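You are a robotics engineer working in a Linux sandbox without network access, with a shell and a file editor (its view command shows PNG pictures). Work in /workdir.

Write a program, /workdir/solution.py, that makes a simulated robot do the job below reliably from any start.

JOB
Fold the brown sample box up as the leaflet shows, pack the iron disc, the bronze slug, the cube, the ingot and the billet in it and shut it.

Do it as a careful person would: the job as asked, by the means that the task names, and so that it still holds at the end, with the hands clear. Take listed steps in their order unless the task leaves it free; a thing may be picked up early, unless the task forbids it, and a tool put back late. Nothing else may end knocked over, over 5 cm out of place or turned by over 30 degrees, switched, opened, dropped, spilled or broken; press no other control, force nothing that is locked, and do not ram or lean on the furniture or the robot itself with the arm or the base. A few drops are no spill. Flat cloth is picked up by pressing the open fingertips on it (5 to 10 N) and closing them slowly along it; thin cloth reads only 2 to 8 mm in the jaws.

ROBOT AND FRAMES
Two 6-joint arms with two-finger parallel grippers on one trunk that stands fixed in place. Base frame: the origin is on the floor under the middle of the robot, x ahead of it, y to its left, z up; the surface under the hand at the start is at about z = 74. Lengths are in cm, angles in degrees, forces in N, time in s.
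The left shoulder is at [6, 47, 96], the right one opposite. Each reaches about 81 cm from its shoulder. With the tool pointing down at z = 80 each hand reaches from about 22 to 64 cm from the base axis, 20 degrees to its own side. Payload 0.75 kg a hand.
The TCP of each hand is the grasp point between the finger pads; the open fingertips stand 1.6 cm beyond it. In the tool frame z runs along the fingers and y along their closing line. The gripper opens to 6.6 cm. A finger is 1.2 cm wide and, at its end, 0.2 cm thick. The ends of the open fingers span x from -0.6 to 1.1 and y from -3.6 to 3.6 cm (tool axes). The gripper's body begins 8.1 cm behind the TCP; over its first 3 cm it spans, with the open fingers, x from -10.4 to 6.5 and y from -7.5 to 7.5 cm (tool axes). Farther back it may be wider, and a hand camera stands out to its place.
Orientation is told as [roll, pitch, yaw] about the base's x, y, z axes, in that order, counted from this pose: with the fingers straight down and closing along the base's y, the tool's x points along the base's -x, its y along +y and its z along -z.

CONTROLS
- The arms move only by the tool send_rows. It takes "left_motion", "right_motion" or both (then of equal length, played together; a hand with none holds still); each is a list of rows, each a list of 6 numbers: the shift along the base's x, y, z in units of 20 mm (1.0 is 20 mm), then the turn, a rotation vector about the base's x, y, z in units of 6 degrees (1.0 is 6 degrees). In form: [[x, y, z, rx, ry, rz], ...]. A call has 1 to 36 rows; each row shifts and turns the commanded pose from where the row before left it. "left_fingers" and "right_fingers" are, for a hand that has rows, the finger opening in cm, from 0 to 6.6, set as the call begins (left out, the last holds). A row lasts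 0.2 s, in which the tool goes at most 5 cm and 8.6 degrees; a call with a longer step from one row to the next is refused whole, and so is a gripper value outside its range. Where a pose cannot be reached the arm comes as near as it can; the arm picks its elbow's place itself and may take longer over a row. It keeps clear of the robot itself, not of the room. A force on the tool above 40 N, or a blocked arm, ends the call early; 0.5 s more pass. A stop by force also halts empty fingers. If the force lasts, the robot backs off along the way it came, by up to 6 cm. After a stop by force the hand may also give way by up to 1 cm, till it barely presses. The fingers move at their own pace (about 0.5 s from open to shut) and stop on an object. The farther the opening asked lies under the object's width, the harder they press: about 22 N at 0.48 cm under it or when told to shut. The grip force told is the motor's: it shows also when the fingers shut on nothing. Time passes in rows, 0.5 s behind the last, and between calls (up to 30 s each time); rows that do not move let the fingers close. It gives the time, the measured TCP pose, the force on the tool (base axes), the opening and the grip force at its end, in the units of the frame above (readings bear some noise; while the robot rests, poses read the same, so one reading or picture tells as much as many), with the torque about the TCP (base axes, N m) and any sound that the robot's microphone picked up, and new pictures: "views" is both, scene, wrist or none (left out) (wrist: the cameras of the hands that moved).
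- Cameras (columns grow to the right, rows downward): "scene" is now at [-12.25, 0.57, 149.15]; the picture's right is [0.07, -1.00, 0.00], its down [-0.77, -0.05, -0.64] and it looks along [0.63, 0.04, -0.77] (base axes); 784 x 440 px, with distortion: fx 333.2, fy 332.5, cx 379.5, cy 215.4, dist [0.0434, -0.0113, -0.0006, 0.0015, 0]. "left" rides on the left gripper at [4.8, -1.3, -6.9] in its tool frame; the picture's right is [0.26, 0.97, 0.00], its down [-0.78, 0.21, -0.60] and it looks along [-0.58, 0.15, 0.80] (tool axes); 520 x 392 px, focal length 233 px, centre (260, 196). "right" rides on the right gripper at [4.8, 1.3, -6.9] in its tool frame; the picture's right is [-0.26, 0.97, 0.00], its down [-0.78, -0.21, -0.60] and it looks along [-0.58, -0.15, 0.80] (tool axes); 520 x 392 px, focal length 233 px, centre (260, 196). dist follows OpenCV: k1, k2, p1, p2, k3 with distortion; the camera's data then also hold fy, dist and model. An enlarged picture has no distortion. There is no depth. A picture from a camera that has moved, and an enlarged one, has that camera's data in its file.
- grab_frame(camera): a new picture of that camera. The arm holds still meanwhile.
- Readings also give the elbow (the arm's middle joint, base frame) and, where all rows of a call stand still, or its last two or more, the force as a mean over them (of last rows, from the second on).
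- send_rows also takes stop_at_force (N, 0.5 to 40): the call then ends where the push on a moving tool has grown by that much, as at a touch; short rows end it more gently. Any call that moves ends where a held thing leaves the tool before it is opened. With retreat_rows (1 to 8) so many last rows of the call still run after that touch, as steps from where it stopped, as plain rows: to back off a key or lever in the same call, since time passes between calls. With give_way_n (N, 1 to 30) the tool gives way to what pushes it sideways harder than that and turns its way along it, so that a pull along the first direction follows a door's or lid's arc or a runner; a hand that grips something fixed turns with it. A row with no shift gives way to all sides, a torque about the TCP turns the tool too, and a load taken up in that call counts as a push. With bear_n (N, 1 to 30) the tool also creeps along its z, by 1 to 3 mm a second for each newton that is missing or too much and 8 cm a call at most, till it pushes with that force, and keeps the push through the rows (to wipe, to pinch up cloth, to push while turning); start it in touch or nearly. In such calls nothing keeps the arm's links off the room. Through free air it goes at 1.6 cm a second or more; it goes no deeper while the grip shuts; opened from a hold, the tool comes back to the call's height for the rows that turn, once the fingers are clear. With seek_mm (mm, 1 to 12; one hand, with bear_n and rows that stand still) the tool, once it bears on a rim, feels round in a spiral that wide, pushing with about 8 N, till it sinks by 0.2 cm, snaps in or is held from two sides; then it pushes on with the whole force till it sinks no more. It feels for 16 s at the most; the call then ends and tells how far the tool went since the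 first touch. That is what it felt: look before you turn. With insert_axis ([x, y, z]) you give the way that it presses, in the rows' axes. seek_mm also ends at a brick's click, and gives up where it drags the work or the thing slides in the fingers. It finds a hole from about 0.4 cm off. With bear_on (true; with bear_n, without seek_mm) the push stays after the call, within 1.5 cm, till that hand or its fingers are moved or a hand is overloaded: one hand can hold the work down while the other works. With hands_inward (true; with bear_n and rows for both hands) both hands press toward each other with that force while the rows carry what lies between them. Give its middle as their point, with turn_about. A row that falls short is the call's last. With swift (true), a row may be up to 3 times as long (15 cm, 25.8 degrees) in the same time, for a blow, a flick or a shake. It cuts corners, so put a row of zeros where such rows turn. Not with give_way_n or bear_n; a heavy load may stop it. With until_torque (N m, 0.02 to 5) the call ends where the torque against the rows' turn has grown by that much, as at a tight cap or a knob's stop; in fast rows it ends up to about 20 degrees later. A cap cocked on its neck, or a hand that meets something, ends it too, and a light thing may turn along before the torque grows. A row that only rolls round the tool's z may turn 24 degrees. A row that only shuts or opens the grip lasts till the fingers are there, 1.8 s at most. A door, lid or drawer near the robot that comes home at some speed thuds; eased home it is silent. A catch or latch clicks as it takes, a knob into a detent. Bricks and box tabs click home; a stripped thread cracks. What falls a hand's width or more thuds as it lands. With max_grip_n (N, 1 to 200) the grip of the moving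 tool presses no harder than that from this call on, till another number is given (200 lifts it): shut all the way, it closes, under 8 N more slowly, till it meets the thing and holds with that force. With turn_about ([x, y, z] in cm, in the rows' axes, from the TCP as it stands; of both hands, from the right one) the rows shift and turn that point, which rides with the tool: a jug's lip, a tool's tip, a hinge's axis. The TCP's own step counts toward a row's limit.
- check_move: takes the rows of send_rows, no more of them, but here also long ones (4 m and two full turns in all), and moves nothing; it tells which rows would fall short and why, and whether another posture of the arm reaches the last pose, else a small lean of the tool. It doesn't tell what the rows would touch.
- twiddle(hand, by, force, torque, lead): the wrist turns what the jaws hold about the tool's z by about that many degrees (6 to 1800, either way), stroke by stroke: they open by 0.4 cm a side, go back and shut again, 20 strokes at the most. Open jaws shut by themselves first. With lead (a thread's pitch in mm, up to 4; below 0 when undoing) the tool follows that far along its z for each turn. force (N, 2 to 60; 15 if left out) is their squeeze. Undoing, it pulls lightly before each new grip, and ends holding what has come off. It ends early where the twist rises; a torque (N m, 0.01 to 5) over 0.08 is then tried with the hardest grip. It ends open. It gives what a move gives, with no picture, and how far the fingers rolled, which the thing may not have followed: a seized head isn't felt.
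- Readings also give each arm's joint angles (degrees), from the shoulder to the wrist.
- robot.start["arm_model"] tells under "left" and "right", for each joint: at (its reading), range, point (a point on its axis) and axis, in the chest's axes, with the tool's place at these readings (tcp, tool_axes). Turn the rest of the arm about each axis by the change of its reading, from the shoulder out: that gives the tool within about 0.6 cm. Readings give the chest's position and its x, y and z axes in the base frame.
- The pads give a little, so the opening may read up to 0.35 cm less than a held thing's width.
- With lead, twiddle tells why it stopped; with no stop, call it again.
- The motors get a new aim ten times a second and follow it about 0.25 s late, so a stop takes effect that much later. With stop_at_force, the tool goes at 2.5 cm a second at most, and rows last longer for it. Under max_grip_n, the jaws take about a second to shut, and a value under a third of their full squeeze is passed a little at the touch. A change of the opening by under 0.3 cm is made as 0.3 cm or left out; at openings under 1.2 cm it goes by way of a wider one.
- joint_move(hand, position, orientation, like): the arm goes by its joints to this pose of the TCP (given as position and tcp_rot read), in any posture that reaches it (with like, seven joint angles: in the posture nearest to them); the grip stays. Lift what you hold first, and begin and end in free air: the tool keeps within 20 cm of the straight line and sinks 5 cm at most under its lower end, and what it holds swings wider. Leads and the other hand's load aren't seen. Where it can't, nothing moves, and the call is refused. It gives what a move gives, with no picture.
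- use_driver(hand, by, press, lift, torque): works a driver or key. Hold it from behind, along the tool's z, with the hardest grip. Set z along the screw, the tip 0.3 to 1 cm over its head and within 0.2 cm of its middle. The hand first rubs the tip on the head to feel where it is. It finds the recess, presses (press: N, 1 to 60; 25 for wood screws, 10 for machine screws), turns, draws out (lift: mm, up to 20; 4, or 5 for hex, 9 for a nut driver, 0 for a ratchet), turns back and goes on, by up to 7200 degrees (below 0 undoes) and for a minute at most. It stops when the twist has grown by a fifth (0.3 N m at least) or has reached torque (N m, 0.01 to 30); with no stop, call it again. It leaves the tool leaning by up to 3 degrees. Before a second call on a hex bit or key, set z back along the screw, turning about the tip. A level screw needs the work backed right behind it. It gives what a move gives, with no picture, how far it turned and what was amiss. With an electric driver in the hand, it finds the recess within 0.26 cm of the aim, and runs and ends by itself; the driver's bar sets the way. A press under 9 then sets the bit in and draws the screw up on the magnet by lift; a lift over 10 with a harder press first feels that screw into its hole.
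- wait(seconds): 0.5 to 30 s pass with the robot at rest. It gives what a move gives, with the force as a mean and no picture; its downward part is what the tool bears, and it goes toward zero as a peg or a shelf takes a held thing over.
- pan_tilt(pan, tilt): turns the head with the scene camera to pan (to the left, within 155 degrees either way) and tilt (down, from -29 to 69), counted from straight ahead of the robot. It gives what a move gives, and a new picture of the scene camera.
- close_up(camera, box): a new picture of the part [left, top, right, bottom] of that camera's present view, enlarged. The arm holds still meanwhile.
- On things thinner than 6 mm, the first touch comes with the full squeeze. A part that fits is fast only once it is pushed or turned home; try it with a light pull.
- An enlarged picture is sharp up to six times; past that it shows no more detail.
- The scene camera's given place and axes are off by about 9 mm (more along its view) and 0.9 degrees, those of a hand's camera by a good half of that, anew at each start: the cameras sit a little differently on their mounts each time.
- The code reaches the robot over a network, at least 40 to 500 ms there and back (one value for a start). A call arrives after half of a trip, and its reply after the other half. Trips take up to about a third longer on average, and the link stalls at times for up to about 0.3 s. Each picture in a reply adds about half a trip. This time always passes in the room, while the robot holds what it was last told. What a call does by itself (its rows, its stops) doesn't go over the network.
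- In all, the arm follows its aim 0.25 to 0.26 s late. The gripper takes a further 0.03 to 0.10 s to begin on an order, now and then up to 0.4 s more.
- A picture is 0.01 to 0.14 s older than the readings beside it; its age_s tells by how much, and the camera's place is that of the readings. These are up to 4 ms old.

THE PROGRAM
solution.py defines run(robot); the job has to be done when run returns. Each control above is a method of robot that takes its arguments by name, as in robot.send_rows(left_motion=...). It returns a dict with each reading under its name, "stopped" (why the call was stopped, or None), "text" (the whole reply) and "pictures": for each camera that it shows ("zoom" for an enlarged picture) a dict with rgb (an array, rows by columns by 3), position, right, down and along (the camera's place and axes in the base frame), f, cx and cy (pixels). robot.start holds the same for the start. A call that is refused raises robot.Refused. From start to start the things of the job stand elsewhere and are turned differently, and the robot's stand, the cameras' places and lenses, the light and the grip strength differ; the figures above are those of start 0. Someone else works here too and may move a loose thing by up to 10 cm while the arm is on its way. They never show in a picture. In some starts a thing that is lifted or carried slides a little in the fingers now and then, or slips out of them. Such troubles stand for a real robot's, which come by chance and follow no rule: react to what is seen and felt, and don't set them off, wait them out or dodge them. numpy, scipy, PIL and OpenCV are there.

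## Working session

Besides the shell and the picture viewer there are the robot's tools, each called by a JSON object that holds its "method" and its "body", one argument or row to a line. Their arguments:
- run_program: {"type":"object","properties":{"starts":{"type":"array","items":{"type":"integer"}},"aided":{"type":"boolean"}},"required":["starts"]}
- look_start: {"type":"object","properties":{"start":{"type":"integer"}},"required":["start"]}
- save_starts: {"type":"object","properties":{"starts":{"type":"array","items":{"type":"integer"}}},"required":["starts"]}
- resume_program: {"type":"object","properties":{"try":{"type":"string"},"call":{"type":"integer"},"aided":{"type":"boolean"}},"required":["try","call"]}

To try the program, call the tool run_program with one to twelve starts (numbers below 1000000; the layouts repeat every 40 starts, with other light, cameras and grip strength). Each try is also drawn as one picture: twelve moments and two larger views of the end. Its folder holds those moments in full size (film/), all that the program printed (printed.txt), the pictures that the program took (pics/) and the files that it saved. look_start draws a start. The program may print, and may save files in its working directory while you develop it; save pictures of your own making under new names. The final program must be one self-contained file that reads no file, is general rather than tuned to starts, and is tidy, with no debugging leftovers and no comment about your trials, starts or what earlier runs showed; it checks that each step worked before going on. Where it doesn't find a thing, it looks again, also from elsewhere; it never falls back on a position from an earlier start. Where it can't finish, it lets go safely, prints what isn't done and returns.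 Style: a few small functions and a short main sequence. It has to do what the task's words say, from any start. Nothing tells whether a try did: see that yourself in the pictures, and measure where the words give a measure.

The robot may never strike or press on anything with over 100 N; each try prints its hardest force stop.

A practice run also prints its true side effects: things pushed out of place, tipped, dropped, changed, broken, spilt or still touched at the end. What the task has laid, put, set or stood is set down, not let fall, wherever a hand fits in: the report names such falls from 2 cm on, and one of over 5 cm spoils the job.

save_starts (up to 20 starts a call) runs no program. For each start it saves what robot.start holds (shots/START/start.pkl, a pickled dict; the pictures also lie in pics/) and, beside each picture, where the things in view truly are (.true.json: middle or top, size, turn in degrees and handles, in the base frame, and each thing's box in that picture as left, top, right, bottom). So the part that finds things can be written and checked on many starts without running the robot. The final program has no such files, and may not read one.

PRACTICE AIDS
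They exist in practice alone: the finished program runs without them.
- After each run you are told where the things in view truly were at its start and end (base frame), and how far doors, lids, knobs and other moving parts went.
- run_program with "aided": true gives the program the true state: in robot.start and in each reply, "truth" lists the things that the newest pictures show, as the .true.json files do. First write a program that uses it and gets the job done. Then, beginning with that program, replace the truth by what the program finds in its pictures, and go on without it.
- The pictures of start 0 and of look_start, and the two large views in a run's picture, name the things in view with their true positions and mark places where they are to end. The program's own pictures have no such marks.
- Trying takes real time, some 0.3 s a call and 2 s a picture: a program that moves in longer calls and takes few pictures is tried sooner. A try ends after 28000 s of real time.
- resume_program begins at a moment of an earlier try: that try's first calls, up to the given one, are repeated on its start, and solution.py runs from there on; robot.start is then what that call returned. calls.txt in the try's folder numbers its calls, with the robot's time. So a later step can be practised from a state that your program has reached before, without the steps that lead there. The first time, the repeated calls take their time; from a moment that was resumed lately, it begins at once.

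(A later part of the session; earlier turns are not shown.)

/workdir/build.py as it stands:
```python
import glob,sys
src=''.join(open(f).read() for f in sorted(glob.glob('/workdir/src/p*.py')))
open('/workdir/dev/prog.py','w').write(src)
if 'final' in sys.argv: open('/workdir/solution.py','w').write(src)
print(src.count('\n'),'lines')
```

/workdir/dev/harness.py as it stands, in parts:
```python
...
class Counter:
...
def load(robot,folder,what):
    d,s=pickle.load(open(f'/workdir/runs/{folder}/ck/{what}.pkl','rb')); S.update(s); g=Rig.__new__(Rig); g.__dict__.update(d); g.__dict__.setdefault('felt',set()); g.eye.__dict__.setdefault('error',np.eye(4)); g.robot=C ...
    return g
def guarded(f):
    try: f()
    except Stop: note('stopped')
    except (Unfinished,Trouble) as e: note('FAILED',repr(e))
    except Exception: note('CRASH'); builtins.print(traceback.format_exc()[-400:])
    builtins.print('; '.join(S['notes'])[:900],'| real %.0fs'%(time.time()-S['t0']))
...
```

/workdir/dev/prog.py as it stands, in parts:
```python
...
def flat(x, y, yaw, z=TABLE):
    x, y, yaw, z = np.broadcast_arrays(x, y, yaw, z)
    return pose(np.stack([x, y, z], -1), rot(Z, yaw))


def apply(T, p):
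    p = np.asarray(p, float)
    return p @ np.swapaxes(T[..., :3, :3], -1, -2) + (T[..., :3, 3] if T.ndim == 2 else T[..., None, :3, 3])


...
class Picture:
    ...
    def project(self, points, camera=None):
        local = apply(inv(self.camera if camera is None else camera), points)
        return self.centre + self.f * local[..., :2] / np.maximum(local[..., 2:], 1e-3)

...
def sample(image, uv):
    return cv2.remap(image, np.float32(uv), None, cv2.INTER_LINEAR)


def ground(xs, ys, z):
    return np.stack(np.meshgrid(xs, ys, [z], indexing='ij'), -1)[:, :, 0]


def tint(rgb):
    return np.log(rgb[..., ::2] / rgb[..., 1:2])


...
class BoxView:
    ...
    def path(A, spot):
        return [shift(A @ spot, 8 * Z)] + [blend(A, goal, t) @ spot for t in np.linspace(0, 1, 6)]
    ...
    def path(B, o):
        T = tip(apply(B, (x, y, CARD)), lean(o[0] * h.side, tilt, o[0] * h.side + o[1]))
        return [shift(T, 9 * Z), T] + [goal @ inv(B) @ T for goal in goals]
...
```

{"method": "save_starts", "body": {
  "starts": [180,181,182,183,184,185,186,187,188,189,190,191,192,193,194,195,196,197,198,199]
}}

```text
shots/180: start.pkl, pics/000_scene.true.json, pics/000_right.true.json, pics/000_left.true.json
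shots/181: start.pkl, pics/000_scene.true.json, pics/000_right.true.json, pics/000_left.true.json
shots/182: start.pkl, pics/000_scene.true.json, pics/000_right.true.json, pics/000_left.true.json
shots/183: start.pkl, pics/000_scene.true.json, pics/000_right.true.json, pics/000_left.true.json
shots/184: start.pkl, pics/000_scene.true.json, pics/000_right.true.json, pics/000_left.true.json
shots/185: start.pkl, pics/000_scene.true.json, pics/000_right.true.json, pics/000_left.true.json
shots/186: start.pkl, pics/000_scene.true.json, pics/000_right.true.json, pics/000_left.true.json
shots/187: start.pkl, pics/000_scene.true.json, pics/000_right.true.json, pics/000_left.true.json
shots/188: start.pkl, pics/000_scene.true.json, pics/000_right.true.json, pics/000_left.true.json
shots/189: start.pkl, pics/000_scene.true.json, pics/000_right.true.json, pics/000_left.true.json
shots/190: start.pkl, pics/000_scene.true.json, pics/000_right.true.json, pics/000_left.true.json
shots/191: start.pkl, pics/000_scene.true.json, pics/000_right.true.json, pics/000_left.true.json
shots/192: start.pkl, pics/000_scene.true.json, pics/000_right.true.json, pics/000_left.true.json
shots/193: start.pkl, pics/000_scene.true.json, pics/000_right.true.json, pics/000_left.true.json
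shots/194: start.pkl, pics/000_scene.true.json, pics/000_right.true.json, pics/000_left.true.json
shots/195: start.pkl, pics/000_scene.true.json, pics/000_right.true.json, pics/000_left.true.json
shots/196: start.pkl, pics/000_scene.true.json, pics/000_right.true.json, pics/000_left.true.json
shots/197: start.pkl, pics/000_scene.true.json, pics/000_right.true.json, pics/000_left.true.json
shots/198: start.pkl, pics/000_scene.true.json, pics/000_right.true.json, pics/000_left.true.json
shots/199: start.pkl, pics/000_scene.true.json, pics/000_right.true.json, pics/000_left.true.json
```

{"method": "save_starts", "body": {
  "starts": [200,201,202,203,204,205,206,207,208,209,210,211,212,213,214,215,216,217,218,219]
}}

```text
shots/200: start.pkl, pics/000_scene.true.json, pics/000_right.true.json, pics/000_left.true.json
shots/201: start.pkl, pics/000_scene.true.json, pics/000_right.true.json, pics/000_left.true.json
shots/202: start.pkl, pics/000_scene.true.json, pics/000_right.true.json, pics/000_left.true.json
shots/203: start.pkl, pics/000_scene.true.json, pics/000_right.true.json, pics/000_left.true.json
shots/204: start.pkl, pics/000_scene.true.json, pics/000_right.true.json, pics/000_left.true.json
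shots/205: start.pkl, pics/000_scene.true.json, pics/000_right.true.json, pics/000_left.true.json
shots/206: start.pkl, pics/000_scene.true.json, pics/000_right.true.json, pics/000_left.true.json
shots/207: start.pkl, pics/000_scene.true.json, pics/000_right.true.json, pics/000_left.true.json
shots/208: start.pkl, pics/000_scene.true.json, pics/000_right.true.json, pics/000_left.true.json
shots/209: start.pkl, pics/000_scene.true.json, pics/000_right.true.json, pics/000_left.true.json
shots/210: start.pkl, pics/000_scene.true.json, pics/000_right.true.json, pics/000_left.true.json
shots/211: start.pkl, pics/000_scene.true.json, pics/000_right.true.json, pics/000_left.true.json
shots/212: start.pkl, pics/000_scene.true.json, pics/000_right.true.json, pics/000_left.true.json
shots/213: start.pkl, pics/000_scene.true.json, pics/000_right.true.json, pics/000_left.true.json
shots/214: start.pkl, pics/000_scene.true.json, pics/000_right.true.json, pics/000_left.true.json
shots/215: start.pkl, pics/000_scene.true.json, pics/000_right.true.json, pics/000_left.true.json
shots/216: start.pkl, pics/000_scene.true.json, pics/000_right.true.json, pics/000_left.true.json
shots/217: start.pkl, pics/000_scene.true.json, pics/000_right.true.json, pics/000_left.true.json
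shots/218: start.pkl, pics/000_scene.true.json, pics/000_right.true.json, pics/000_left.true.json
shots/219: start.pkl, pics/000_scene.true.json, pics/000_right.true.json, pics/000_left.true.json
```

```bash
cd /workdir; cat > dev/light.py <<'E'
import os,sys,pickle,json,glob; sys.path.insert(0,'/workdir/dev')
from prog import *
np.set_printoptions(precision=2,suppress=True,linewidth=200)
rows={}
for s in list(range(20))+list(range(100,220)):
    if not os.path.exists(f'/workdir/shots/{s}/start.pkl'): continue
    st=pickle.load(open(f'/workdir/shots/{s}/start.pkl','rb')); d=st['pictures']['scene']; pic=Picture(d)
    T={t['name']:t for t in json.load(open(f'/workdir/shots/{s}/pics/000_scene.true.json'))}
    if 'brown sample box' not in T or 'round robin board' not in T: print('skip',s); continue
    b=T['brown sample box']; B=flat(*b['centre'][:2],b['yaw'])
    col=lambda P:np.median(sample(pic.rgb,pic.project(P[None]))[0],0)
    card=col(apply(B,ground(np.arange(-7,8),np.arange(-12,20),0).reshape(-1,3)))
    r=T['round robin board']; R=flat(*r['centre'][:2],r['yaw'])
    board=col(apply(R,ground(np.arange(-6,7),np.arange(-10,11),1).reshape(-1,3)))
    P=ground(np.arange(28,54),np.arange(-40,36),74).reshape(-1,3); c=sample(pic.rgb,pic.project(P[None]))[0]; h=tint(c)[:,0]
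    table=np.median(c[h<np.percentile(h,30)],0)
    raw=d['rgb'].astype(np.float32)[...,1]; n=np.median(abs(cv2.Laplacian(raw,-1))); sharp=np.percentile(abs(cv2.Sobel(raw,-1,1,0)),99.5)
    hand=[np.percentile(st['pictures'][k]['rgb'][...,1],80) for k in('left','right')]
    rows[s]=np.r_[table[1],card.max(),np.log(card[1]/table[1]),np.log(board[1]/table[1]),tint(card),tint(card)[0]-tint(table)[0],n,sharp,min(hand),max(hand)]
S=np.array(list(rows)); A=np.array(list(rows.values()))
for i,n in enumerate('table cardmax card/table board/table red blue contrast noise sharp handmin handmax'.split()):
    o=np.argsort(A[:,i]); f=lambda k:' '.join('%d:%.2f'%(S[j],A[j,i]) for j in k)
    print(n.ljust(11),f(o[:4]),'...',f(o[-4:]),'| run range %.2f %.2f'%(A[S<20,i].min(),A[S<20,i].max()))
E
python3 dev/light.py
```

```text
Traceback (most recent call last):
  File "/workdir/dev/light.py", line 8, in <module>
    T={t['name']:t for t in json.load(open(f'/workdir/shots/{s}/pics/000_scene.true.json'))}
       ~^^^^^^^^
TypeError: string indices must be integers, not 'str'
```

```bash
cd /workdir && sed -i "s|000_scene.true.json'))}|000_scene.true.json'))['things']}|" dev/light.py && python3 dev/light.py
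```

```text
skip 14
skip 103
skip 105
skip 114
skip 115
skip 132
skip 133
skip 136
skip 143
skip 144
skip 145
skip 155
skip 162
skip 164
skip 165
skip 170
skip 171
skip 176
skip 189
skip 191
skip 194
skip 195
skip 202
skip 206
skip 211
skip 214
skip 217
table       190:104.84 113:107.42 210:107.94 207:111.05 ... 1:189.90 177:190.73 166:196.48 2:nan | run range nan nan
cardmax     207:153.84 190:159.75 212:164.74 213:176.17 ... 203:226.88 215:240.78 166:243.38 1:247.84 | run range 179.41 247.84
card/table  109:0.13 196:0.14 110:0.14 116:0.15 ... 130:0.46 15:0.47 210:0.49 2:nan | run range nan nan
board/table 135:-0.42 150:-0.42 149:-0.40 100:-0.37 ... 187:-0.17 201:-0.15 166:-0.15 2:nan | run range nan nan
red         118:-0.06 192:-0.03 101:-0.03 172:-0.02 ... 4:0.09 140:0.09 204:0.12 0:0.16 | run range 0.01 0.16
blue        188:-0.23 149:-0.23 210:-0.23 15:-0.22 ... 192:-0.04 101:-0.04 199:-0.04 11:-0.02 | run range -0.22 -0.02
contrast    196:0.13 128:0.14 203:0.15 18:0.16 ... 168:0.34 212:0.35 131:0.36 2:nan | run range nan nan
noise       6:2.00 101:2.00 100:2.00 17:2.00 ... 7:6.00 186:6.00 167:7.00 160:7.00 | run range 2.00 6.00
sharp       207:271.00 190:275.00 188:288.00 100:296.00 ... 183:465.00 166:488.00 1:490.00 215:541.22 | run range 304.00 490.00
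handmin     11:121.00 153:124.00 186:140.00 108:147.00 ... 122:205.00 166:205.00 201:212.00 119:213.00 | run range 121.00 204.00
handmax     169:159.00 11:160.00 123:163.00 147:171.00 ... 122:226.00 128:226.00 117:229.00 178:243.00 | run range 160.00 220.00/workdir/dev/prog.py:426: RuntimeWarning: invalid value encountered in divide
  return np.log(rgb[..., ::2] / rgb[..., 1:2])
numpy/_core/fromnumeric.py:3860: RuntimeWarning: Mean of empty slice.
  return _methods._mean(a, axis=axis, dtype=dtype,
numpy/_core/_methods.py:136: RuntimeWarning: invalid value encountered in divide
  ret = um.true_divide(
```

```bash
cd /workdir && python3 build.py && cat > dev/sol_log.py <<'E'
import sys; sys.path.insert(0,'/workdir/dev')
from harness import *
import prog
def run(robot):
    guarded(lambda: prog.run(Counter(robot)))
E
cp dev/sol_log.py solution.py
```

```text
1543 lines
```

{"method": "run_program", "body": {
  "starts": [32,190,207,166,177,215,196,128,203,160,118,109],
  "aided": true
}}

```text
start 32: the program ran to its end; ended at 1063 s after 653 calls; force stops 0; side effects: none; picture: runs/111_start32/film.png
truly, at the start (base frame, cm): brown sample box middle [38.3, -30.6, 74.1], turned 147.0 degrees; iron disc middle [37.2, 17.5, 75.9], turned 20.0 degrees; brown sample box inside top [38.2, -30.7, 74.3], turned 147.0 degrees; bronze slug middle [32.6, 9.7, 75.9], turned 27.0 degrees; cube middle [41.6, 10.4, 76.0], turned 34.0 degrees; ingot middle [37.1, 2.6, 75.9], turned 41.0 degrees; billet middle [46.1, 3.3, 75.9], turned 48.0 degrees; brown sample box front wall middle [44.1, -21.9, 74.1], turned to -0.0 degrees (shut 90.0, open 0.0); brown sample box wall top middle [45.5, -19.7, 74.1], turned to -0.0 degrees (shut 90.0, open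 0.0); brown sample box left side middle [47.9, -36.9, 74.1], turned to 0.0 degrees (shut 90.0, open 0.0); brown sample box inner wall middle [46.9, -17.6, 74.1], turned to 0.0 degrees (shut 90.0, open 0.0); brown sample box right side middle [28.8, -24.3, 74.1], turned to 0.0 degrees (shut 90.0, open 0.0); brown sample box left front ear middle [53.7, -27.9, 74.1], turned to -0.0 degrees (shut 90.0, open 0.0); brown sample box back wall middle [32.6, -39.3, 74.1], turned to -0.0 degrees (shut 90.0, open 0.0); round robin board middle [38.3, 8.2, 74.5], turned 32.0 degrees; brown sample box right front ear middle [34.7, -15.4, 74.1], turned to -0.0 degrees (shut 90.0, open 0.0)
truly, at the end (base frame, cm): brown sample box middle [37.5, -18.2, 74.1], turned -179.0 degrees; brown sample box inside top [37.5, -18.4, 74.3], turned -179.0 degrees; ingot middle [41.9, -16.0, 75.2], turned -95.0 degrees; brown sample box right back ear middle [31.0, -26.1, 76.4], turned to 89.4 degrees (shut 90.0, open 0.0); brown sample box back wall middle [37.6, -26.4, 76.4], turned to 87.4 degrees (shut 90.0, open 0.0); brown sample box right lid wing middle [29.1, -18.8, 76.6], turned to 100.5 degrees (shut 90.0, open 0.0); brown sample box lid middle [37.5, -18.9, 78.3], turned to 95.1 degrees (shut 90.0, open 0.0); brown sample box left back ear middle [44.2, -26.0, 76.4], turned to 89.4 degrees (shut 90.0, open 0.0); brown sample box right side middle [28.3, -18.3, 76.4], turned to 90.0 degrees (shut 90.0, open 0.0); brown sample box left lid wing middle [46.0, -18.6, 76.6], turned to 95.3 degrees (shut 90.0, open 0.0); brown sample box left side middle [46.6, -18.1, 76.4], turned to 89.8 degrees (shut 90.0, open 0.0)
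truly, parts that move: brown sample box front wall turns from 90 (shut) to 0 (open) degrees: -0 at the start, -0 to 90 on the way, 89.4 at the end; brown sample box wall top turns from 90 (shut) to 0 (open) degrees: -0 at the start, -0 to 97.5 on the way, 94.9 at the end; brown sample box left side turns from 90 (shut) to 0 (open) degrees: 0 at the start, -0.7 to 139.3 on the way, 89.8 at the end; brown sample box inner wall turns from 90 (shut) to 0 (open) degrees: 0 at the start, 0 to 108.3 on the way, 84.2 at the end; brown sample box right side turns from 90 (shut) to 0 (open) degrees: 0 at the start, 0 to 141.1 on the way, 90 at the end; brown sample box left front ear turns from 90 (shut) to 0 (open) degrees: -0 at the start, -10 to 126.7 on the way, 89.6 at the end; brown sample box back wall turns from 90 (shut) to 0 (open) degrees: -0 at the start, -1.4 to 88 on the way, 87.4 at the end; brown sample box right front ear turns from 90 (shut) to 0 (open) degrees: -0 at the start, -13.9 to 129.8 on the way, 89.6 at the end
#95 retry lay the blank out; #174 crease the right side: the ear is not between the fingers; #182 retry crease the right side | real 2132s

start 190: the program ran to its end; ended at 1056 s after 659 calls; force stops 0; side effects: none; picture: runs/111_start190/film.png
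truly, at the start (base frame, cm): brown sample box middle [42.1, -27.0, 74.1], turned -164.0 degrees; iron disc middle [37.0, 12.3, 75.9], turned -3.0 degrees; brown sample box inside top [42.1, -27.2, 74.3], turned -164.0 degrees; bronze slug middle [29.8, 6.9, 75.9], turned 4.0 degrees; cube middle [38.3, 4.0, 76.0], turned 11.0 degrees; ingot middle [31.1, -1.4, 75.9], turned 18.0 degrees; billet middle [39.7, -4.2, 75.9], turned 25.0 degrees; round robin board middle [34.4, 3.3, 74.5], turned 9.0 degrees; brown sample box right side middle [31.1, -30.1, 74.1], turned to 0.0 degrees (shut 90.0, open 0.0); brown sample box right back ear middle [34.0, -40.1, 74.1], turned to 0.0 degrees (shut 90.0, open 0.0); brown sample box back wall middle [44.9, -37.0, 74.1], turned to -0.0 degrees (shut 90.0, open 0.0); brown sample box right front ear middle [28.2, -19.9, 74.1], turned to -0.0 degrees (shut 90.0, open 0.0); brown sample box front wall middle [39.2, -17.0, 74.1], turned to -0.0 degrees (shut 90.0, open 0.0); brown sample box wall top middle [38.5, -14.5, 74.1], turned to -0.0 degrees (shut 90.0, open 0.0); brown sample box left side middle [53.1, -23.9, 74.1], turned to 0.0 degrees (shut 90.0, open 0.0); brown sample box inner wall middle [37.8, -12.0, 74.1], turned to 0.0 degrees (shut 90.0, open 0.0)
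truly, at the end (base frame, cm): brown sample box middle [37.1, -21.9, 74.1], turned -180.0 degrees; brown sample box inside top [37.1, -22.1, 74.3], turned -180.0 degrees; ingot middle [41.6, -19.5, 75.2], turned -90.0 degrees; billet middle [32.6, -19.2, 75.2], turned -90.0 degrees; brown sample box right back ear middle [30.5, -29.8, 76.4], turned to 89.4 degrees (shut 90.0, open 0.0); brown sample box back wall middle [37.1, -30.2, 76.4], turned to 87.4 degrees (shut 90.0, open 0.0); brown sample box right lid wing middle [28.7, -22.4, 76.6], turned to 102.4 degrees (shut 90.0, open 0.0); brown sample box lid middle [37.1, -22.6, 78.3], turned to 95.1 degrees (shut 90.0, open 0.0); brown sample box right side middle [27.9, -22.0, 76.4], turned to 90.2 degrees (shut 90.0, open 0.0); brown sample box left back ear middle [43.7, -29.7, 76.4], turned to 89.4 degrees (shut 90.0, open 0.0); brown sample box left lid wing middle [45.6, -22.3, 76.6], turned to 95.4 degrees (shut 90.0, open 0.0); brown sample box wall top middle [37.0, -14.1, 78.6], turned to 94.1 degrees (shut 90.0, open 0.0); brown sample box right front ear middle [30.7, -14.1, 76.4], turned to 89.6 degrees (shut 90.0, open 0.0); brown sample box left side middle [46.2, -21.9, 76.4], turned to 89.7 degrees (shut 90.0, open 0.0); brown sample box lid flap middle [37.0, -14.9, 76.2], turned to 84.5 degrees (shut 90.0, open 0.0); brown sample box inner wall middle [37.0, -14.4, 76.4], turned to 85.0 degrees (shut 90.0, open 0.0)
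truly, parts that move: brown sample box right side turns from 90 (shut) to 0 (open) degrees: 0 at the start, 0 to 142.3 on the way, 90.2 at the end; brown sample box right back ear turns from 90 (shut) to 0 (open) degrees: 0 at the start, -17.2 to 157 on the way, 89.4 at the end; brown sample box back wall turns from 90 (shut) to 0 (open) degrees: -0 at the start, -1.5 to 87.4 on the way, 87.4 at the end; brown sample box right front ear turns from 90 (shut) to 0 (open) degrees: -0 at the start, -17.2 to 131.5 on the way, 89.6 at the end; brown sample box front wall turns from 90 (shut) to 0 (open) degrees: -0 at the start, -0 to 90.4 on the way, 89.4 at the end; brown sample box wall top turns from 90 (shut) to 0 (open) degrees: -0 at the start, -0 to 97.6 on the way, 94.1 at the end; brown sample box left side turns from 90 (shut) to 0 (open) degrees: 0 at the start, -0.8 to 139.8 on the way, 89.7 at the end; brown sample box inner wall turns from 90 (shut) to 0 (open) degrees: 0 at the start, 0 to 109.7 on the way, 85 at the end
#97 retry lay the blank out; #415 retry fold the right wing; #427 retry fold the right wing; #439 retry fold the right wing | real 2135s

start 207: the program ran to its end; ended at 1004 s after 591 calls; force stops 0; side effects: none; picture: runs/111_start207/film.png
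truly, at the start (base frame, cm): brown sample box middle [40.4, -17.1, 74.1], turned 157.0 degrees; iron disc middle [53.1, 3.4, 75.9], turned -139.0 degrees; brown sample box inside top [40.4, -17.3, 74.3], turned 157.0 degrees; bronze slug middle [54.5, 12.4, 75.9], turned -132.0 degrees; cube middle [46.4, 8.5, 76.0], turned -125.0 degrees; ingot middle [47.8, 17.4, 75.9], turned -118.0 degrees; billet middle [39.7, 13.5, 75.9], turned -111.0 degrees; round robin board middle [48.7, 11.7, 74.5], turned -127.0 degrees; brown sample box right front ear middle [34.2, -2.8, 74.1], turned to -0.0 degrees (shut 90.0, open 0.0); brown sample box inner wall middle [46.6, -2.8, 74.1], turned to 0.0 degrees (shut 90.0, open 0.0); brown sample box right side middle [30.0, -12.6, 74.1], turned to 0.0 degrees (shut 90.0, open 0.0); brown sample box wall top middle [45.6, -5.2, 74.1], turned to -0.0 degrees (shut 90.0, open 0.0); brown sample box right back ear middle [25.9, -22.1, 74.1], turned to 0.0 degrees (shut 90.0, open 0.0); brown sample box front wall middle [44.6, -7.6, 74.1], turned to -0.0 degrees (shut 90.0, open 0.0); brown sample box back wall middle [36.3, -26.7, 74.1], turned to -0.0 degrees (shut 90.0, open 0.0); brown sample box right lid wing middle [22.7, -31.9, 74.1], turned to 0.0 degrees (shut 90.0, open 0.0)
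truly, at the end (base frame, cm): brown sample box middle [36.8, -17.6, 74.1], turned -180.0 degrees; iron disc middle [40.1, -19.9, 75.2], turned -136.0 degrees; brown sample box inside top [36.8, -17.8, 74.3], turned -180.0 degrees; cube middle [36.7, -15.3, 75.3], turned 91.0 degrees; ingot middle [41.3, -14.4, 75.2], turned -90.0 degrees; billet middle [32.3, -14.7, 75.2], turned -90.0 degrees; brown sample box right back ear middle [30.3, -25.5, 76.4], turned to 89.4 degrees (shut 90.0, open 0.0); brown sample box back wall middle [36.9, -25.8, 76.4], turned to 87.4 degrees (shut 90.0, open 0.0); brown sample box right lid wing middle [28.4, -18.1, 76.6], turned to 98.6 degrees (shut 90.0, open 0.0); brown sample box left back ear middle [43.5, -25.4, 76.4], turned to 89.4 degrees (shut 90.0, open 0.0); brown sample box lid middle [36.8, -18.3, 78.3], turned to 95.1 degrees (shut 90.0, open 0.0); brown sample box right side middle [27.7, -17.6, 76.4], turned to 90.2 degrees (shut 90.0, open 0.0); brown sample box left lid wing middle [45.4, -18.0, 76.6], turned to 95.9 degrees (shut 90.0, open 0.0); brown sample box left side middle [46.0, -17.5, 76.4], turned to 89.8 degrees (shut 90.0, open 0.0)
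truly, parts that move: brown sample box right front ear turns from 90 (shut) to 0 (open) degrees: -0 at the start, -15.1 to 128.1 on the way, 89.6 at the end; brown sample box inner wall turns from 90 (shut) to 0 (open) degrees: 0 at the start, 0 to 108.6 on the way, 84.2 at the end; brown sample box right side turns from 90 (shut) to 0 (open) degrees: 0 at the start, 0 to 141.7 on the way, 90.2 at the end; brown sample box wall top turns from 90 (shut) to 0 (open) degrees: -0 at the start, -0 to 97.6 on the way, 94.9 at the end; brown sample box right back ear turns from 90 (shut) to 0 (open) degrees: 0 at the start, -15.1 to 158.1 on the way, 89.4 at the end; brown sample box front wall turns from 90 (shut) to 0 (open) degrees: -0 at the start, -0 to 90 on the way, 89.4 at the end; brown sample box back wall turns from 90 (shut) to 0 (open) degrees: -0 at the start, -1.5 to 87.4 on the way, 87.4 at the end; brown sample box right lid wing turns from 90 (shut) to 0 (open) degrees: 0 at the start, -0.2 to 166.4 on the way, 98.6 at the end
 | real 2005s

start 166: the program ran to its end; ended at 986 s after 590 calls; force stops 0; side effects: none; picture: runs/111_start166/film.png
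truly, at the start (base frame, cm): brown sample box middle [45.3, -25.9, 74.1], turned 130.0 degrees; iron disc middle [56.1, 12.7, 75.9], turned -25.0 degrees; brown sample box inside top [45.1, -26.0, 74.3], turned 130.0 degrees; bronze slug middle [47.3, 10.4, 75.9], turned -18.0 degrees; cube middle [54.1, 4.5, 76.0], turned -11.0 degrees; ingot middle [45.4, 2.2, 75.9], turned -4.0 degrees; billet middle [52.2, -3.7, 75.9], turned 3.0 degrees; brown sample box right side middle [38.0, -17.1, 74.1], turned to 0.0 degrees (shut 90.0, open 0.0); round robin board middle [50.2, 5.3, 74.5], turned -13.0 degrees; brown sample box right back ear middle [30.0, -23.7, 74.1], turned to 0.0 degrees (shut 90.0, open 0.0); brown sample box back wall middle [37.2, -32.5, 74.1], turned to -0.0 degrees (shut 90.0, open 0.0); brown sample box right front ear middle [46.2, -10.3, 74.1], turned to -0.0 degrees (shut 90.0, open 0.0); brown sample box front wall middle [53.3, -19.2, 74.1], turned to -0.0 degrees (shut 90.0, open 0.0); brown sample box right lid wing middle [22.7, -31.0, 74.1], turned to 0.0 degrees (shut 90.0, open 0.0); brown sample box wall top middle [55.3, -17.6, 74.1], turned to -0.0 degrees (shut 90.0, open 0.0); brown sample box lid middle [29.6, -38.8, 74.1], turned to 0.0 degrees (shut 90.0, open 0.0)
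truly, at the end (base frame, cm): brown sample box middle [36.7, -18.3, 74.1], turned 180.0 degrees; brown sample box inside top [36.7, -18.5, 74.3], turned 180.0 degrees; ingot middle [41.3, -16.0, 75.2], turned -89.0 degrees; billet middle [32.4, -15.3, 75.2], turned 60.0 degrees; brown sample box right back ear middle [30.0, -26.1, 76.4], turned to 89.4 degrees (shut 90.0, open 0.0); brown sample box back wall middle [36.6, -26.6, 76.4], turned to 87.3 degrees (shut 90.0, open 0.0); brown sample box right lid wing middle [28.1, -18.7, 76.7], turned to 96.1 degrees (shut 90.0, open 0.0); brown sample box left back ear middle [43.2, -26.2, 76.4], turned to 89.4 degrees (shut 90.0, open 0.0); brown sample box lid middle [36.6, -19.0, 78.4], turned to 94.6 degrees (shut 90.0, open 0.0); brown sample box right side middle [27.5, -18.2, 76.4], turned to 90.0 degrees (shut 90.0, open 0.0); brown sample box left lid wing middle [45.2, -18.8, 76.7], turned to 95.9 degrees (shut 90.0, open 0.0); brown sample box left side middle [45.8, -18.3, 76.4], turned to 89.7 degrees (shut 90.0, open 0.0)
truly, parts that move: brown sample box right side turns from 90 (shut) to 0 (open) degrees: 0 at the start, 0 to 138.2 on the way, 90 at the end; brown sample box right back ear turns from 90 (shut) to 0 (open) degrees: 0 at the start, -7.8 to 158.9 on the way, 89.4 at the end; brown sample box back wall turns from 90 (shut) to 0 (open) degrees: -0 at the start, -1.4 to 87.3 on the way, 87.3 at the end; brown sample box right front ear turns from 90 (shut) to 0 (open) degrees: -0 at the start, -7.8 to 130.6 on the way, 89.6 at the end; brown sample box front wall turns from 90 (shut) to 0 (open) degrees: -0 at the start, -0 to 90.3 on the way, 89.4 at the end; brown sample box right lid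 wing turns from 90 (shut) to 0 (open) degrees: 0 at the start, -0.6 to 172 on the way, 96.1 at the end; brown sample box wall top turns from 90 (shut) to 0 (open) degrees: -0 at the start, -0 to 97.9 on the way, 94 at the end; brown sample box lid turns from 90 (shut) to 0 (open) degrees: 0 at the start, -5.3 to 94.6 on the way, 94.6 at the end
 | real 1967s

start 177: the program ran to its end; ended at 1097 s after 641 calls; force stops 0; side effects: none; picture: runs/111_start177/film.png
truly, at the start (base frame, cm): brown sample box middle [40.6, -32.4, 74.1], turned -164.0 degrees; iron disc middle [48.8, -5.5, 75.9], turned -132.0 degrees; brown sample box inside top [40.6, -32.6, 74.3], turned -164.0 degrees; bronze slug middle [49.1, 3.5, 75.9], turned -125.0 degrees; cube middle [41.5, -1.3, 76.0], turned -118.0 degrees; ingot middle [41.8, 7.7, 75.9], turned -111.0 degrees; billet middle [34.2, 2.8, 75.9], turned -104.0 degrees; round robin board middle [43.4, 2.2, 74.5], turned -120.0 degrees; brown sample box front wall middle [37.7, -22.4, 74.1], turned to -0.0 degrees (shut 90.0, open 0.0); brown sample box wall top middle [36.9, -19.9, 74.1], turned to -0.0 degrees (shut 90.0, open 0.0); brown sample box left side middle [51.5, -29.2, 74.1], turned to 0.0 degrees (shut 90.0, open 0.0); brown sample box inner wall middle [36.2, -17.5, 74.1], turned to 0.0 degrees (shut 90.0, open 0.0); brown sample box left front ear middle [48.5, -19.0, 74.1], turned to -0.0 degrees (shut 90.0, open 0.0); brown sample box right side middle [29.6, -35.6, 74.1], turned to 0.0 degrees (shut 90.0, open 0.0); brown sample box right front ear middle [26.7, -25.4, 74.1], turned to -0.0 degrees (shut 90.0, open 0.0); brown sample box back wall middle [43.5, -42.4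, 74.1], turned to -0.0 degrees (shut 90.0, open 0.0)
truly, at the end (base frame, cm): brown sample box middle [37.7, -22.8, 74.1], turned 180.0 degrees; iron disc middle [41.1, -25.4, 75.2], turned -132.0 degrees; brown sample box inside top [37.7, -23.0, 74.3], turned 180.0 degrees; bronze slug middle [34.1, -25.3, 75.2], turned -124.0 degrees; cube middle [37.9, -19.8, 75.3], turned -90.0 degrees; billet middle [33.6, -19.8, 75.2], turned -89.0 degrees; brown sample box right back ear middle [31.1, -30.7, 76.4], turned to 89.4 degrees (shut 90.0, open 0.0); brown sample box back wall middle [37.7, -31.1, 76.4], turned to 87.4 degrees (shut 90.0, open 0.0); brown sample box right lid wing middle [29.3, -23.3, 76.6], turned to 100.1 degrees (shut 90.0, open 0.0); brown sample box lid middle [37.7, -23.5, 78.3], turned to 95.1 degrees (shut 90.0, open 0.0); brown sample box right side middle [28.5, -22.8, 76.4], turned to 90.5 degrees (shut 90.0, open 0.0); brown sample box left back ear middle [44.3, -30.7, 76.4], turned to 89.4 degrees (shut 90.0, open 0.0); brown sample box left lid wing middle [46.2, -23.3, 76.6], turned to 95.5 degrees (shut 90.0, open 0.0); brown sample box wall top middle [37.7, -15.0, 78.6], turned to 94.5 degrees (shut 90.0, open 0.0); brown sample box right front ear middle [31.4, -15.0, 76.4], turned to 89.6 degrees (shut 90.0, open 0.0); brown sample box left side middle [46.8, -22.9, 76.4], turned to 89.7 degrees (shut 90.0, open 0.0)
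truly, parts that move: brown sample box front wall turns from 90 (shut) to 0 (open) degrees: -0 at the start, -0 to 90.3 on the way, 89.4 at the end; brown sample box wall top turns from 90 (shut) to 0 (open) degrees: -0 at the start, -0 to 97.8 on the way, 94.5 at the end; brown sample box left side turns from 90 (shut) to 0 (open) degrees: 0 at the start, -0.7 to 139.9 on the way, 89.7 at the end; brown sample box inner wall turns from 90 (shut) to 0 (open) degrees: 0 at the start, 0 to 109.1 on the way, 84.5 at the end; brown sample box left front ear turns from 90 (shut) to 0 (open) degrees: -0 at the start, -11.3 to 128.8 on the way, 89.6 at the end; brown sample box right side turns from 90 (shut) to 0 (open) degrees: 0 at the start, -0.1 to 141.4 on the way, 90.5 at the end; brown sample box right front ear turns from 90 (shut) to 0 (open) degrees: -0 at the start, -14.5 to 127.9 on the way, 89.6 at the end; brown sample box back wall turns from 90 (shut) to 0 (open) degrees: -0 at the start, -1.4 to 87.4 on the way, 87.4 at the end
#95 retry lay the blank out; #107 retry lay the blank out; #449 retry fold the left wing | real 2163s

start 215: the program ran to its end; ended at 962 s after 601 calls; force stops 0; side effects: none; picture: runs/111_start215/film.png
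truly, at the start (base frame, cm): brown sample box middle [53.7, -26.9, 74.1], turned 159.0 degrees; iron disc middle [47.1, 12.7, 75.9], turned -5.0 degrees; brown sample box inside top [53.6, -27.1, 74.3], turned 159.0 degrees; bronze slug middle [39.7, 7.5, 75.9], turned 2.0 degrees; cube middle [48.1, 4.3, 76.0], turned 9.0 degrees; ingot middle [40.7, -0.8, 75.9], turned 16.0 degrees; billet middle [49.2, -4.0, 75.9], turned 23.0 degrees; brown sample box right side middle [43.1, -22.8, 74.1], turned to 0.0 degrees (shut 90.0, open 0.0); brown sample box right back ear middle [39.3, -32.4, 74.1], turned to 0.0 degrees (shut 90.0, open 0.0); brown sample box right front ear middle [47.0, -12.8, 74.1], turned to -0.0 degrees (shut 90.0, open 0.0); brown sample box back wall middle [49.9, -36.6, 74.1], turned to -0.0 degrees (shut 90.0, open 0.0); brown sample box front wall middle [57.5, -17.2, 74.1], turned to -0.0 degrees (shut 90.0, open 0.0); brown sample box right lid wing middle [36.5, -42.4, 74.1], turned to 0.0 degrees (shut 90.0, open 0.0); brown sample box wall top middle [58.4, -14.8, 74.1], turned to -0.0 degrees (shut 90.0, open 0.0); round robin board middle [44.2, 3.7, 74.5], turned 7.0 degrees; brown sample box inner wall middle [59.3, -12.4, 74.1], turned to -0.0 degrees (shut 90.0, open 0.0)
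truly, at the end (base frame, cm): brown sample box middle [37.5, -21.3, 74.1], turned 180.0 degrees; iron disc middle [40.9, -23.0, 75.2], turned -4.0 degrees; brown sample box inside top [37.5, -21.4, 74.3], turned 180.0 degrees; bronze slug middle [33.8, -23.2, 75.2], turned 1.0 degrees; cube middle [37.9, -18.2, 75.3], turned -89.0 degrees; ingot middle [42.3, -18.4, 75.2], turned -59.0 degrees; billet middle [33.1, -18.4, 75.2], turned -91.0 degrees; brown sample box right back ear middle [30.8, -29.1, 76.4], turned to 89.4 degrees (shut 90.0, open 0.0); brown sample box back wall middle [37.4, -29.5, 76.4], turned to 87.3 degrees (shut 90.0, open 0.0); brown sample box right lid wing middle [29.0, -21.7, 76.7], turned to 98.5 degrees (shut 90.0, open 0.0); brown sample box lid middle [37.5, -22.0, 78.4], turned to 94.5 degrees (shut 90.0, open 0.0); brown sample box right side middle [28.3, -21.2, 76.4], turned to 90.1 degrees (shut 90.0, open 0.0); brown sample box left back ear middle [44.0, -29.2, 76.4], turned to 89.4 degrees (shut 90.0, open 0.0); brown sample box left lid wing middle [46.0, -21.8, 76.7], turned to 95.5 degrees (shut 90.0, open 0.0); brown sample box wall top middle [37.5, -13.4, 78.6], turned to 94.5 degrees (shut 90.0, open 0.0); brown sample box left side middle [46.6, -21.3, 76.4], turned to 89.7 degrees (shut 90.0, open 0.0)
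truly, parts that move: brown sample box right side turns from 90 (shut) to 0 (open) degrees: 0 at the start, -0.1 to 135.9 on the way, 90.1 at the end; brown sample box right back ear turns from 90 (shut) to 0 (open) degrees: 0 at the start, -3.4 to 157.7 on the way, 89.4 at the end; brown sample box right front ear turns from 90 (shut) to 0 (open) degrees: -0 at the start, -3 to 126.6 on the way, 89.6 at the end; brown sample box back wall turns from 90 (shut) to 0 (open) degrees: -0 at the start, -1.5 to 90.6 on the way, 87.3 at the end; brown sample box front wall turns from 90 (shut) to 0 (open) degrees: -0 at the start, -0 to 90.4 on the way, 89.4 at the end; brown sample box right lid wing turns from 90 (shut) to 0 (open) degrees: 0 at the start, -0.1 to 166.1 on the way, 98.5 at the end; brown sample box wall top turns from 90 (shut) to 0 (open) degrees: -0 at the start, -0 to 97.5 on the way, 94.5 at the end; brown sample box inner wall turns from 90 (shut) to 0 (open) degrees: -0 at the start, -0 to 109.8 on the way, 84.6 at the end
 | real 1964s

start 196: the program ran to its end; ended at 923 s after 595 calls; force stops 0; side effects: none; picture: runs/111_start196/film.png
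truly, at the start (base frame, cm): brown sample box middle [39.7, -16.4, 74.1], turned -162.0 degrees; iron disc middle [26.4, 19.4, 75.9], turned 104.0 degrees; brown sample box inside top [39.8, -16.6, 74.3], turned -162.0 degrees; bronze slug middle [33.6, 13.9, 75.9], turned 111.0 degrees; cube middle [34.0, 23.0, 76.0], turned 118.0 degrees; ingot middle [41.2, 17.6, 75.9], turned 125.0 degrees; billet middle [41.6, 26.6, 75.9], turned 132.0 degrees; round robin board middle [35.8, 19.4, 74.5], turned 116.0 degrees; brown sample box right front ear middle [25.6, -9.7, 74.1], turned to -0.0 degrees (shut 90.0, open 0.0); brown sample box inner wall middle [35.0, -1.6, 74.1], turned to 0.0 degrees (shut 90.0, open 0.0); brown sample box wall top middle [35.8, -4.0, 74.1], turned to -0.0 degrees (shut 90.0, open 0.0); brown sample box front wall middle [36.6, -6.5, 74.1], turned to -0.0 degrees (shut 90.0, open 0.0); brown sample box right side middle [28.8, -19.9, 74.1], turned to 0.0 degrees (shut 90.0, open 0.0); brown sample box left front ear middle [47.4, -2.8, 74.1], turned to -0.0 degrees (shut 90.0, open 0.0); brown sample box left side middle [50.6, -13.0, 74.1], turned to 0.0 degrees (shut 90.0, open 0.0); brown sample box right back ear middle [32.0, -29.8, 74.1], turned to 0.0 degrees (shut 90.0, open 0.0)
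truly, at the end (base frame, cm): brown sample box middle [37.0, -18.3, 74.1], turned -179.0 degrees; brown sample box inside top [37.0, -18.4, 74.3], turned -179.0 degrees; brown sample box right back ear middle [30.5, -26.2, 76.4], turned to 89.4 degrees (shut 90.0, open 0.0); brown sample box back wall middle [37.2, -26.5, 76.4], turned to 87.4 degrees (shut 90.0, open 0.0); brown sample box right lid wing middle [28.5, -18.9, 76.6], turned to 94.5 degrees (shut 90.0, open 0.0); brown sample box lid middle [37.0, -19.0, 78.3], turned to 95.1 degrees (shut 90.0, open 0.0); brown sample box right side middle [27.9, -18.4, 76.4], turned to 90.0 degrees (shut 90.0, open 0.0); brown sample box left back ear middle [43.8, -26.0, 76.4], turned to 89.4 degrees (shut 90.0, open 0.0); round robin board middle [34.8, 18.7, 74.5], turned 115.0 degrees; brown sample box left lid wing middle [45.6, -18.6, 76.6], turned to 95.6 degrees (shut 90.0, open 0.0); brown sample box left side middle [46.2, -18.1, 76.4], turned to 89.7 degrees (shut 90.0, open 0.0)
truly, parts that move: brown sample box right front ear turns from 90 (shut) to 0 (open) degrees: -0 at the start, -13.3 to 126.3 on the way, 89.6 at the end; brown sample box inner wall turns from 90 (shut) to 0 (open) degrees: 0 at the start, 0 to 108.4 on the way, 84.3 at the end; brown sample box wall top turns from 90 (shut) to 0 (open) degrees: -0 at the start, -0 to 97.6 on the way, 94.8 at the end; brown sample box front wall turns from 90 (shut) to 0 (open) degrees: -0 at the start, -0 to 90.5 on the way, 89.4 at the end; brown sample box right side turns from 90 (shut) to 0 (open) degrees: 0 at the start, 0 to 140.8 on the way, 90 at the end; brown sample box left front ear turns from 90 (shut) to 0 (open) degrees: -0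 at the start, -10.6 to 128.7 on the way, 89.6 at the end; brown sample box left side turns from 90 (shut) to 0 (open) degrees: 0 at the start, -0.7 to 139.5 on the way, 89.7 at the end; brown sample box right back ear turns from 90 (shut) to 0 (open) degrees: 0 at the start, -13.3 to 157.8 on the way, 89.4 at the end
 | real 1950s

start 128: the program ran to its end; ended at 1098 s after 643 calls; force stops 0; side effects: none; picture: runs/111_start128/film.png
truly, at the start (base frame, cm): brown sample box middle [37.6, -32.4, 74.1], turned 17.0 degrees; iron disc middle [51.7, 9.2, 75.9], turned -113.0 degrees; brown sample box inside top [37.6, -32.2, 74.3], turned 17.0 degrees; bronze slug middle [49.1, 17.8, 75.9], turned -106.0 degrees; cube middle [43.5, 10.7, 76.0], turned -99.0 degrees; ingot middle [40.8, 19.4, 75.9], turned -92.0 degrees; billet middle [35.2, 12.3, 75.9], turned -85.0 degrees; brown sample box back wall middle [34.5, -22.4, 74.1], turned to -0.0 degrees (shut 90.0, open 0.0); brown sample box lid middle [31.6, -13.0, 74.1], turned to 0.0 degrees (shut 90.0, open 0.0); brown sample box right back ear middle [45.4, -19.1, 74.1], turned to 0.0 degrees (shut 90.0, open 0.0); round robin board middle [44.1, 14.7, 74.5], turned -101.0 degrees; brown sample box right lid wing middle [41.4, -9.6, 74.1], turned to 0.0 degrees (shut 90.0, open 0.0); brown sample box left back ear middle [23.7, -25.9, 74.1], turned to 0.0 degrees (shut 90.0, open 0.0); brown sample box right side middle [48.5, -28.9, 74.1], turned to 0.0 degrees (shut 90.0, open 0.0); brown sample box left lid wing middle [21.5, -15.8, 74.1], turned to 0.0 degrees (shut 90.0, open 0.0); brown sample box left side middle [26.7, -35.8, 74.1], turned to 0.0 degrees (shut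 90.0, open 0.0)
truly, at the end (base frame, cm): brown sample box middle [36.8, -17.5, 74.1], turned -180.0 degrees; brown sample box inside top [36.8, -17.7, 74.3], turned -180.0 degrees; billet middle [32.5, -14.8, 75.2], turned -90.0 degrees; brown sample box right back ear middle [30.2, -25.4, 76.4], turned to 89.4 degrees (shut 90.0, open 0.0); brown sample box back wall middle [36.8, -25.8, 76.4], turned to 87.4 degrees (shut 90.0, open 0.0); brown sample box left back ear middle [43.5, -25.4, 76.4], turned to 89.4 degrees (shut 90.0, open 0.0); brown sample box right lid wing middle [28.4, -18.0, 76.6], turned to 99.0 degrees (shut 90.0, open 0.0); brown sample box lid middle [36.8, -18.2, 78.3], turned to 95.1 degrees (shut 90.0, open 0.0); brown sample box right side middle [27.7, -17.5, 76.4], turned to 90.1 degrees (shut 90.0, open 0.0); brown sample box left lid wing middle [45.4, -18.0, 76.6], turned to 95.9 degrees (shut 90.0, open 0.0); brown sample box left side middle [46.0, -17.5, 76.4], turned to 89.7 degrees (shut 90.0, open 0.0)
truly, parts that move: brown sample box back wall turns from 90 (shut) to 0 (open) degrees: -0 at the start, -1.5 to 87.4 on the way, 87.4 at the end; brown sample box lid turns from 90 (shut) to 0 (open) degrees: 0 at the start, -5.8 to 95.1 on the way, 95.1 at the end; brown sample box right back ear turns from 90 (shut) to 0 (open) degrees: 0 at the start, -16.7 to 155.7 on the way, 89.4 at the end; brown sample box right lid wing turns from 90 (shut) to 0 (open) degrees: 0 at the start, -0.3 to 166.9 on the way, 99 at the end; brown sample box left back ear turns from 90 (shut) to 0 (open) degrees: 0 at the start, -10.3 to 158.3 on the way, 89.4 at the end; brown sample box right side turns from 90 (shut) to 0 (open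) degrees: 0 at the start, 0 to 142.1 on the way, 90.1 at the end; brown sample box left lid wing turns from 90 (shut) to 0 (open) degrees: 0 at the start, 0 to 172 on the way, 95.9 at the end; brown sample box left side turns from 90 (shut) to 0 (open) degrees: 0 at the start, -0.4 to 139.4 on the way, 89.7 at the end
#95 retry lay the blank out; #107 retry lay the blank out; #119 retry lay the blank out; #131 retry lay the blank out | real 2091s

start 203: the program ran to its end; ended at 1094 s after 611 calls; force stops 0; side effects: none; picture: runs/111_start203/film.png
truly, at the start (base frame, cm): brown sample box middle [32.6, -16.5, 74.1], turned -147.0 degrees; iron disc middle [35.2, 9.7, 75.9], turned -151.0 degrees; brown sample box inside top [32.7, -16.6, 74.3], turned -147.0 degrees; bronze slug middle [38.4, 18.1, 75.9], turned -144.0 degrees; cube middle [29.7, 16.0, 76.0], turned -137.0 degrees; ingot middle [32.9, 24.4, 75.9], turned -130.0 degrees; billet middle [24.1, 22.3, 75.9], turned -123.0 degrees; round robin board middle [32.6, 18.7, 74.5], turned -139.0 degrees; brown sample box front wall middle [26.9, -7.7, 74.1], turned to -0.0 degrees (shut 90.0, open 0.0); brown sample box left side middle [42.2, -10.3, 74.1], turned to 0.0 degrees (shut 90.0, open 0.0); brown sample box wall top middle [25.5, -5.5, 74.1], turned to -0.0 degrees (shut 90.0, open 0.0); brown sample box left front ear middle [36.4, -1.3, 74.1], turned to -0.0 degrees (shut 90.0, open 0.0); brown sample box inner wall middle [24.2, -3.4, 74.1], turned to 0.0 degrees (shut 90.0, open 0.0); brown sample box back wall middle [38.2, -25.2, 74.1], turned to -0.0 degrees (shut 90.0, open 0.0); brown sample box right side middle [23.0, -22.6, 74.1], turned to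 0.0 degrees (shut 90.0, open 0.0); brown sample box left back ear middle [47.8, -19.0, 74.1], turned to 0.0 degrees (shut 90.0, open 0.0)
truly, at the end (base frame, cm): brown sample box middle [38.0, -17.8, 74.1], turned -180.0 degrees; iron disc middle [41.3, -20.4, 75.2], turned -145.0 degrees; brown sample box inside top [38.0, -18.0, 74.3], turned -180.0 degrees; cube middle [37.8, -15.0, 75.3], turned 90.0 degrees; billet middle [33.4, -15.1, 75.2], turned -119.0 degrees; brown sample box right back ear middle [31.4, -25.7, 76.4], turned to 89.4 degrees (shut 90.0, open 0.0); brown sample box back wall middle [38.0, -26.1, 76.4], turned to 87.4 degrees (shut 90.0, open 0.0); brown sample box left back ear middle [44.7, -25.6, 76.4], turned to 89.4 degrees (shut 90.0, open 0.0); brown sample box right lid wing middle [29.5, -18.4, 76.6], turned to 95.7 degrees (shut 90.0, open 0.0); brown sample box lid middle [38.0, -18.5, 78.3], turned to 95.1 degrees (shut 90.0, open 0.0); brown sample box right side middle [28.8, -17.9, 76.4], turned to 89.8 degrees (shut 90.0, open 0.0); round robin board middle [31.8, 18.3, 74.5], turned -138.0 degrees; brown sample box left lid wing middle [46.4, -18.3, 76.6], turned to 100.3 degrees (shut 90.0, open 0.0); brown sample box left side middle [47.2, -17.8, 76.4], turned to 89.7 degrees (shut 90.0, open 0.0)
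truly, parts that move: brown sample box front wall turns from 90 (shut) to 0 (open) degrees: -0 at the start, -0 to 89.9 on the way, 89.4 at the end; brown sample box left side turns from 90 (shut) to 0 (open) degrees: 0 at the start, -0.8 to 139.7 on the way, 89.7 at the end; brown sample box wall top turns from 90 (shut) to 0 (open) degrees: -0 at the start, -0 to 97.5 on the way, 94.7 at the end; brown sample box left front ear turns from 90 (shut) to 0 (open) degrees: -0 at the start, -11 to 126.6 on the way, 89.6 at the end; brown sample box inner wall turns from 90 (shut) to 0 (open) degrees: 0 at the start, 0 to 109.2 on the way, 84.4 at the end; brown sample box back wall turns from 90 (shut) to 0 (open) degrees: -0 at the start, -1.4 to 87.4 on the way, 87.4 at the end; brown sample box right side turns from 90 (shut) to 0 (open) degrees: 0 at the start, 0 to 140.3 on the way, 89.8 at the end; brown sample box left back ear turns from 90 (shut) to 0 (open) degrees: 0 at the start, -10.9 to 157.8 on the way, 89.4 at the end
#95 retry lay the blank out | real 2137s

start 160: the program ran to its end; ended at 988 s after 660 calls; force stops 0; side effects: samples tray was pushed out of place; rr cube was dropped, not set down; cube was let fall 5 cm into its place; picture: runs/111_start160/film.png
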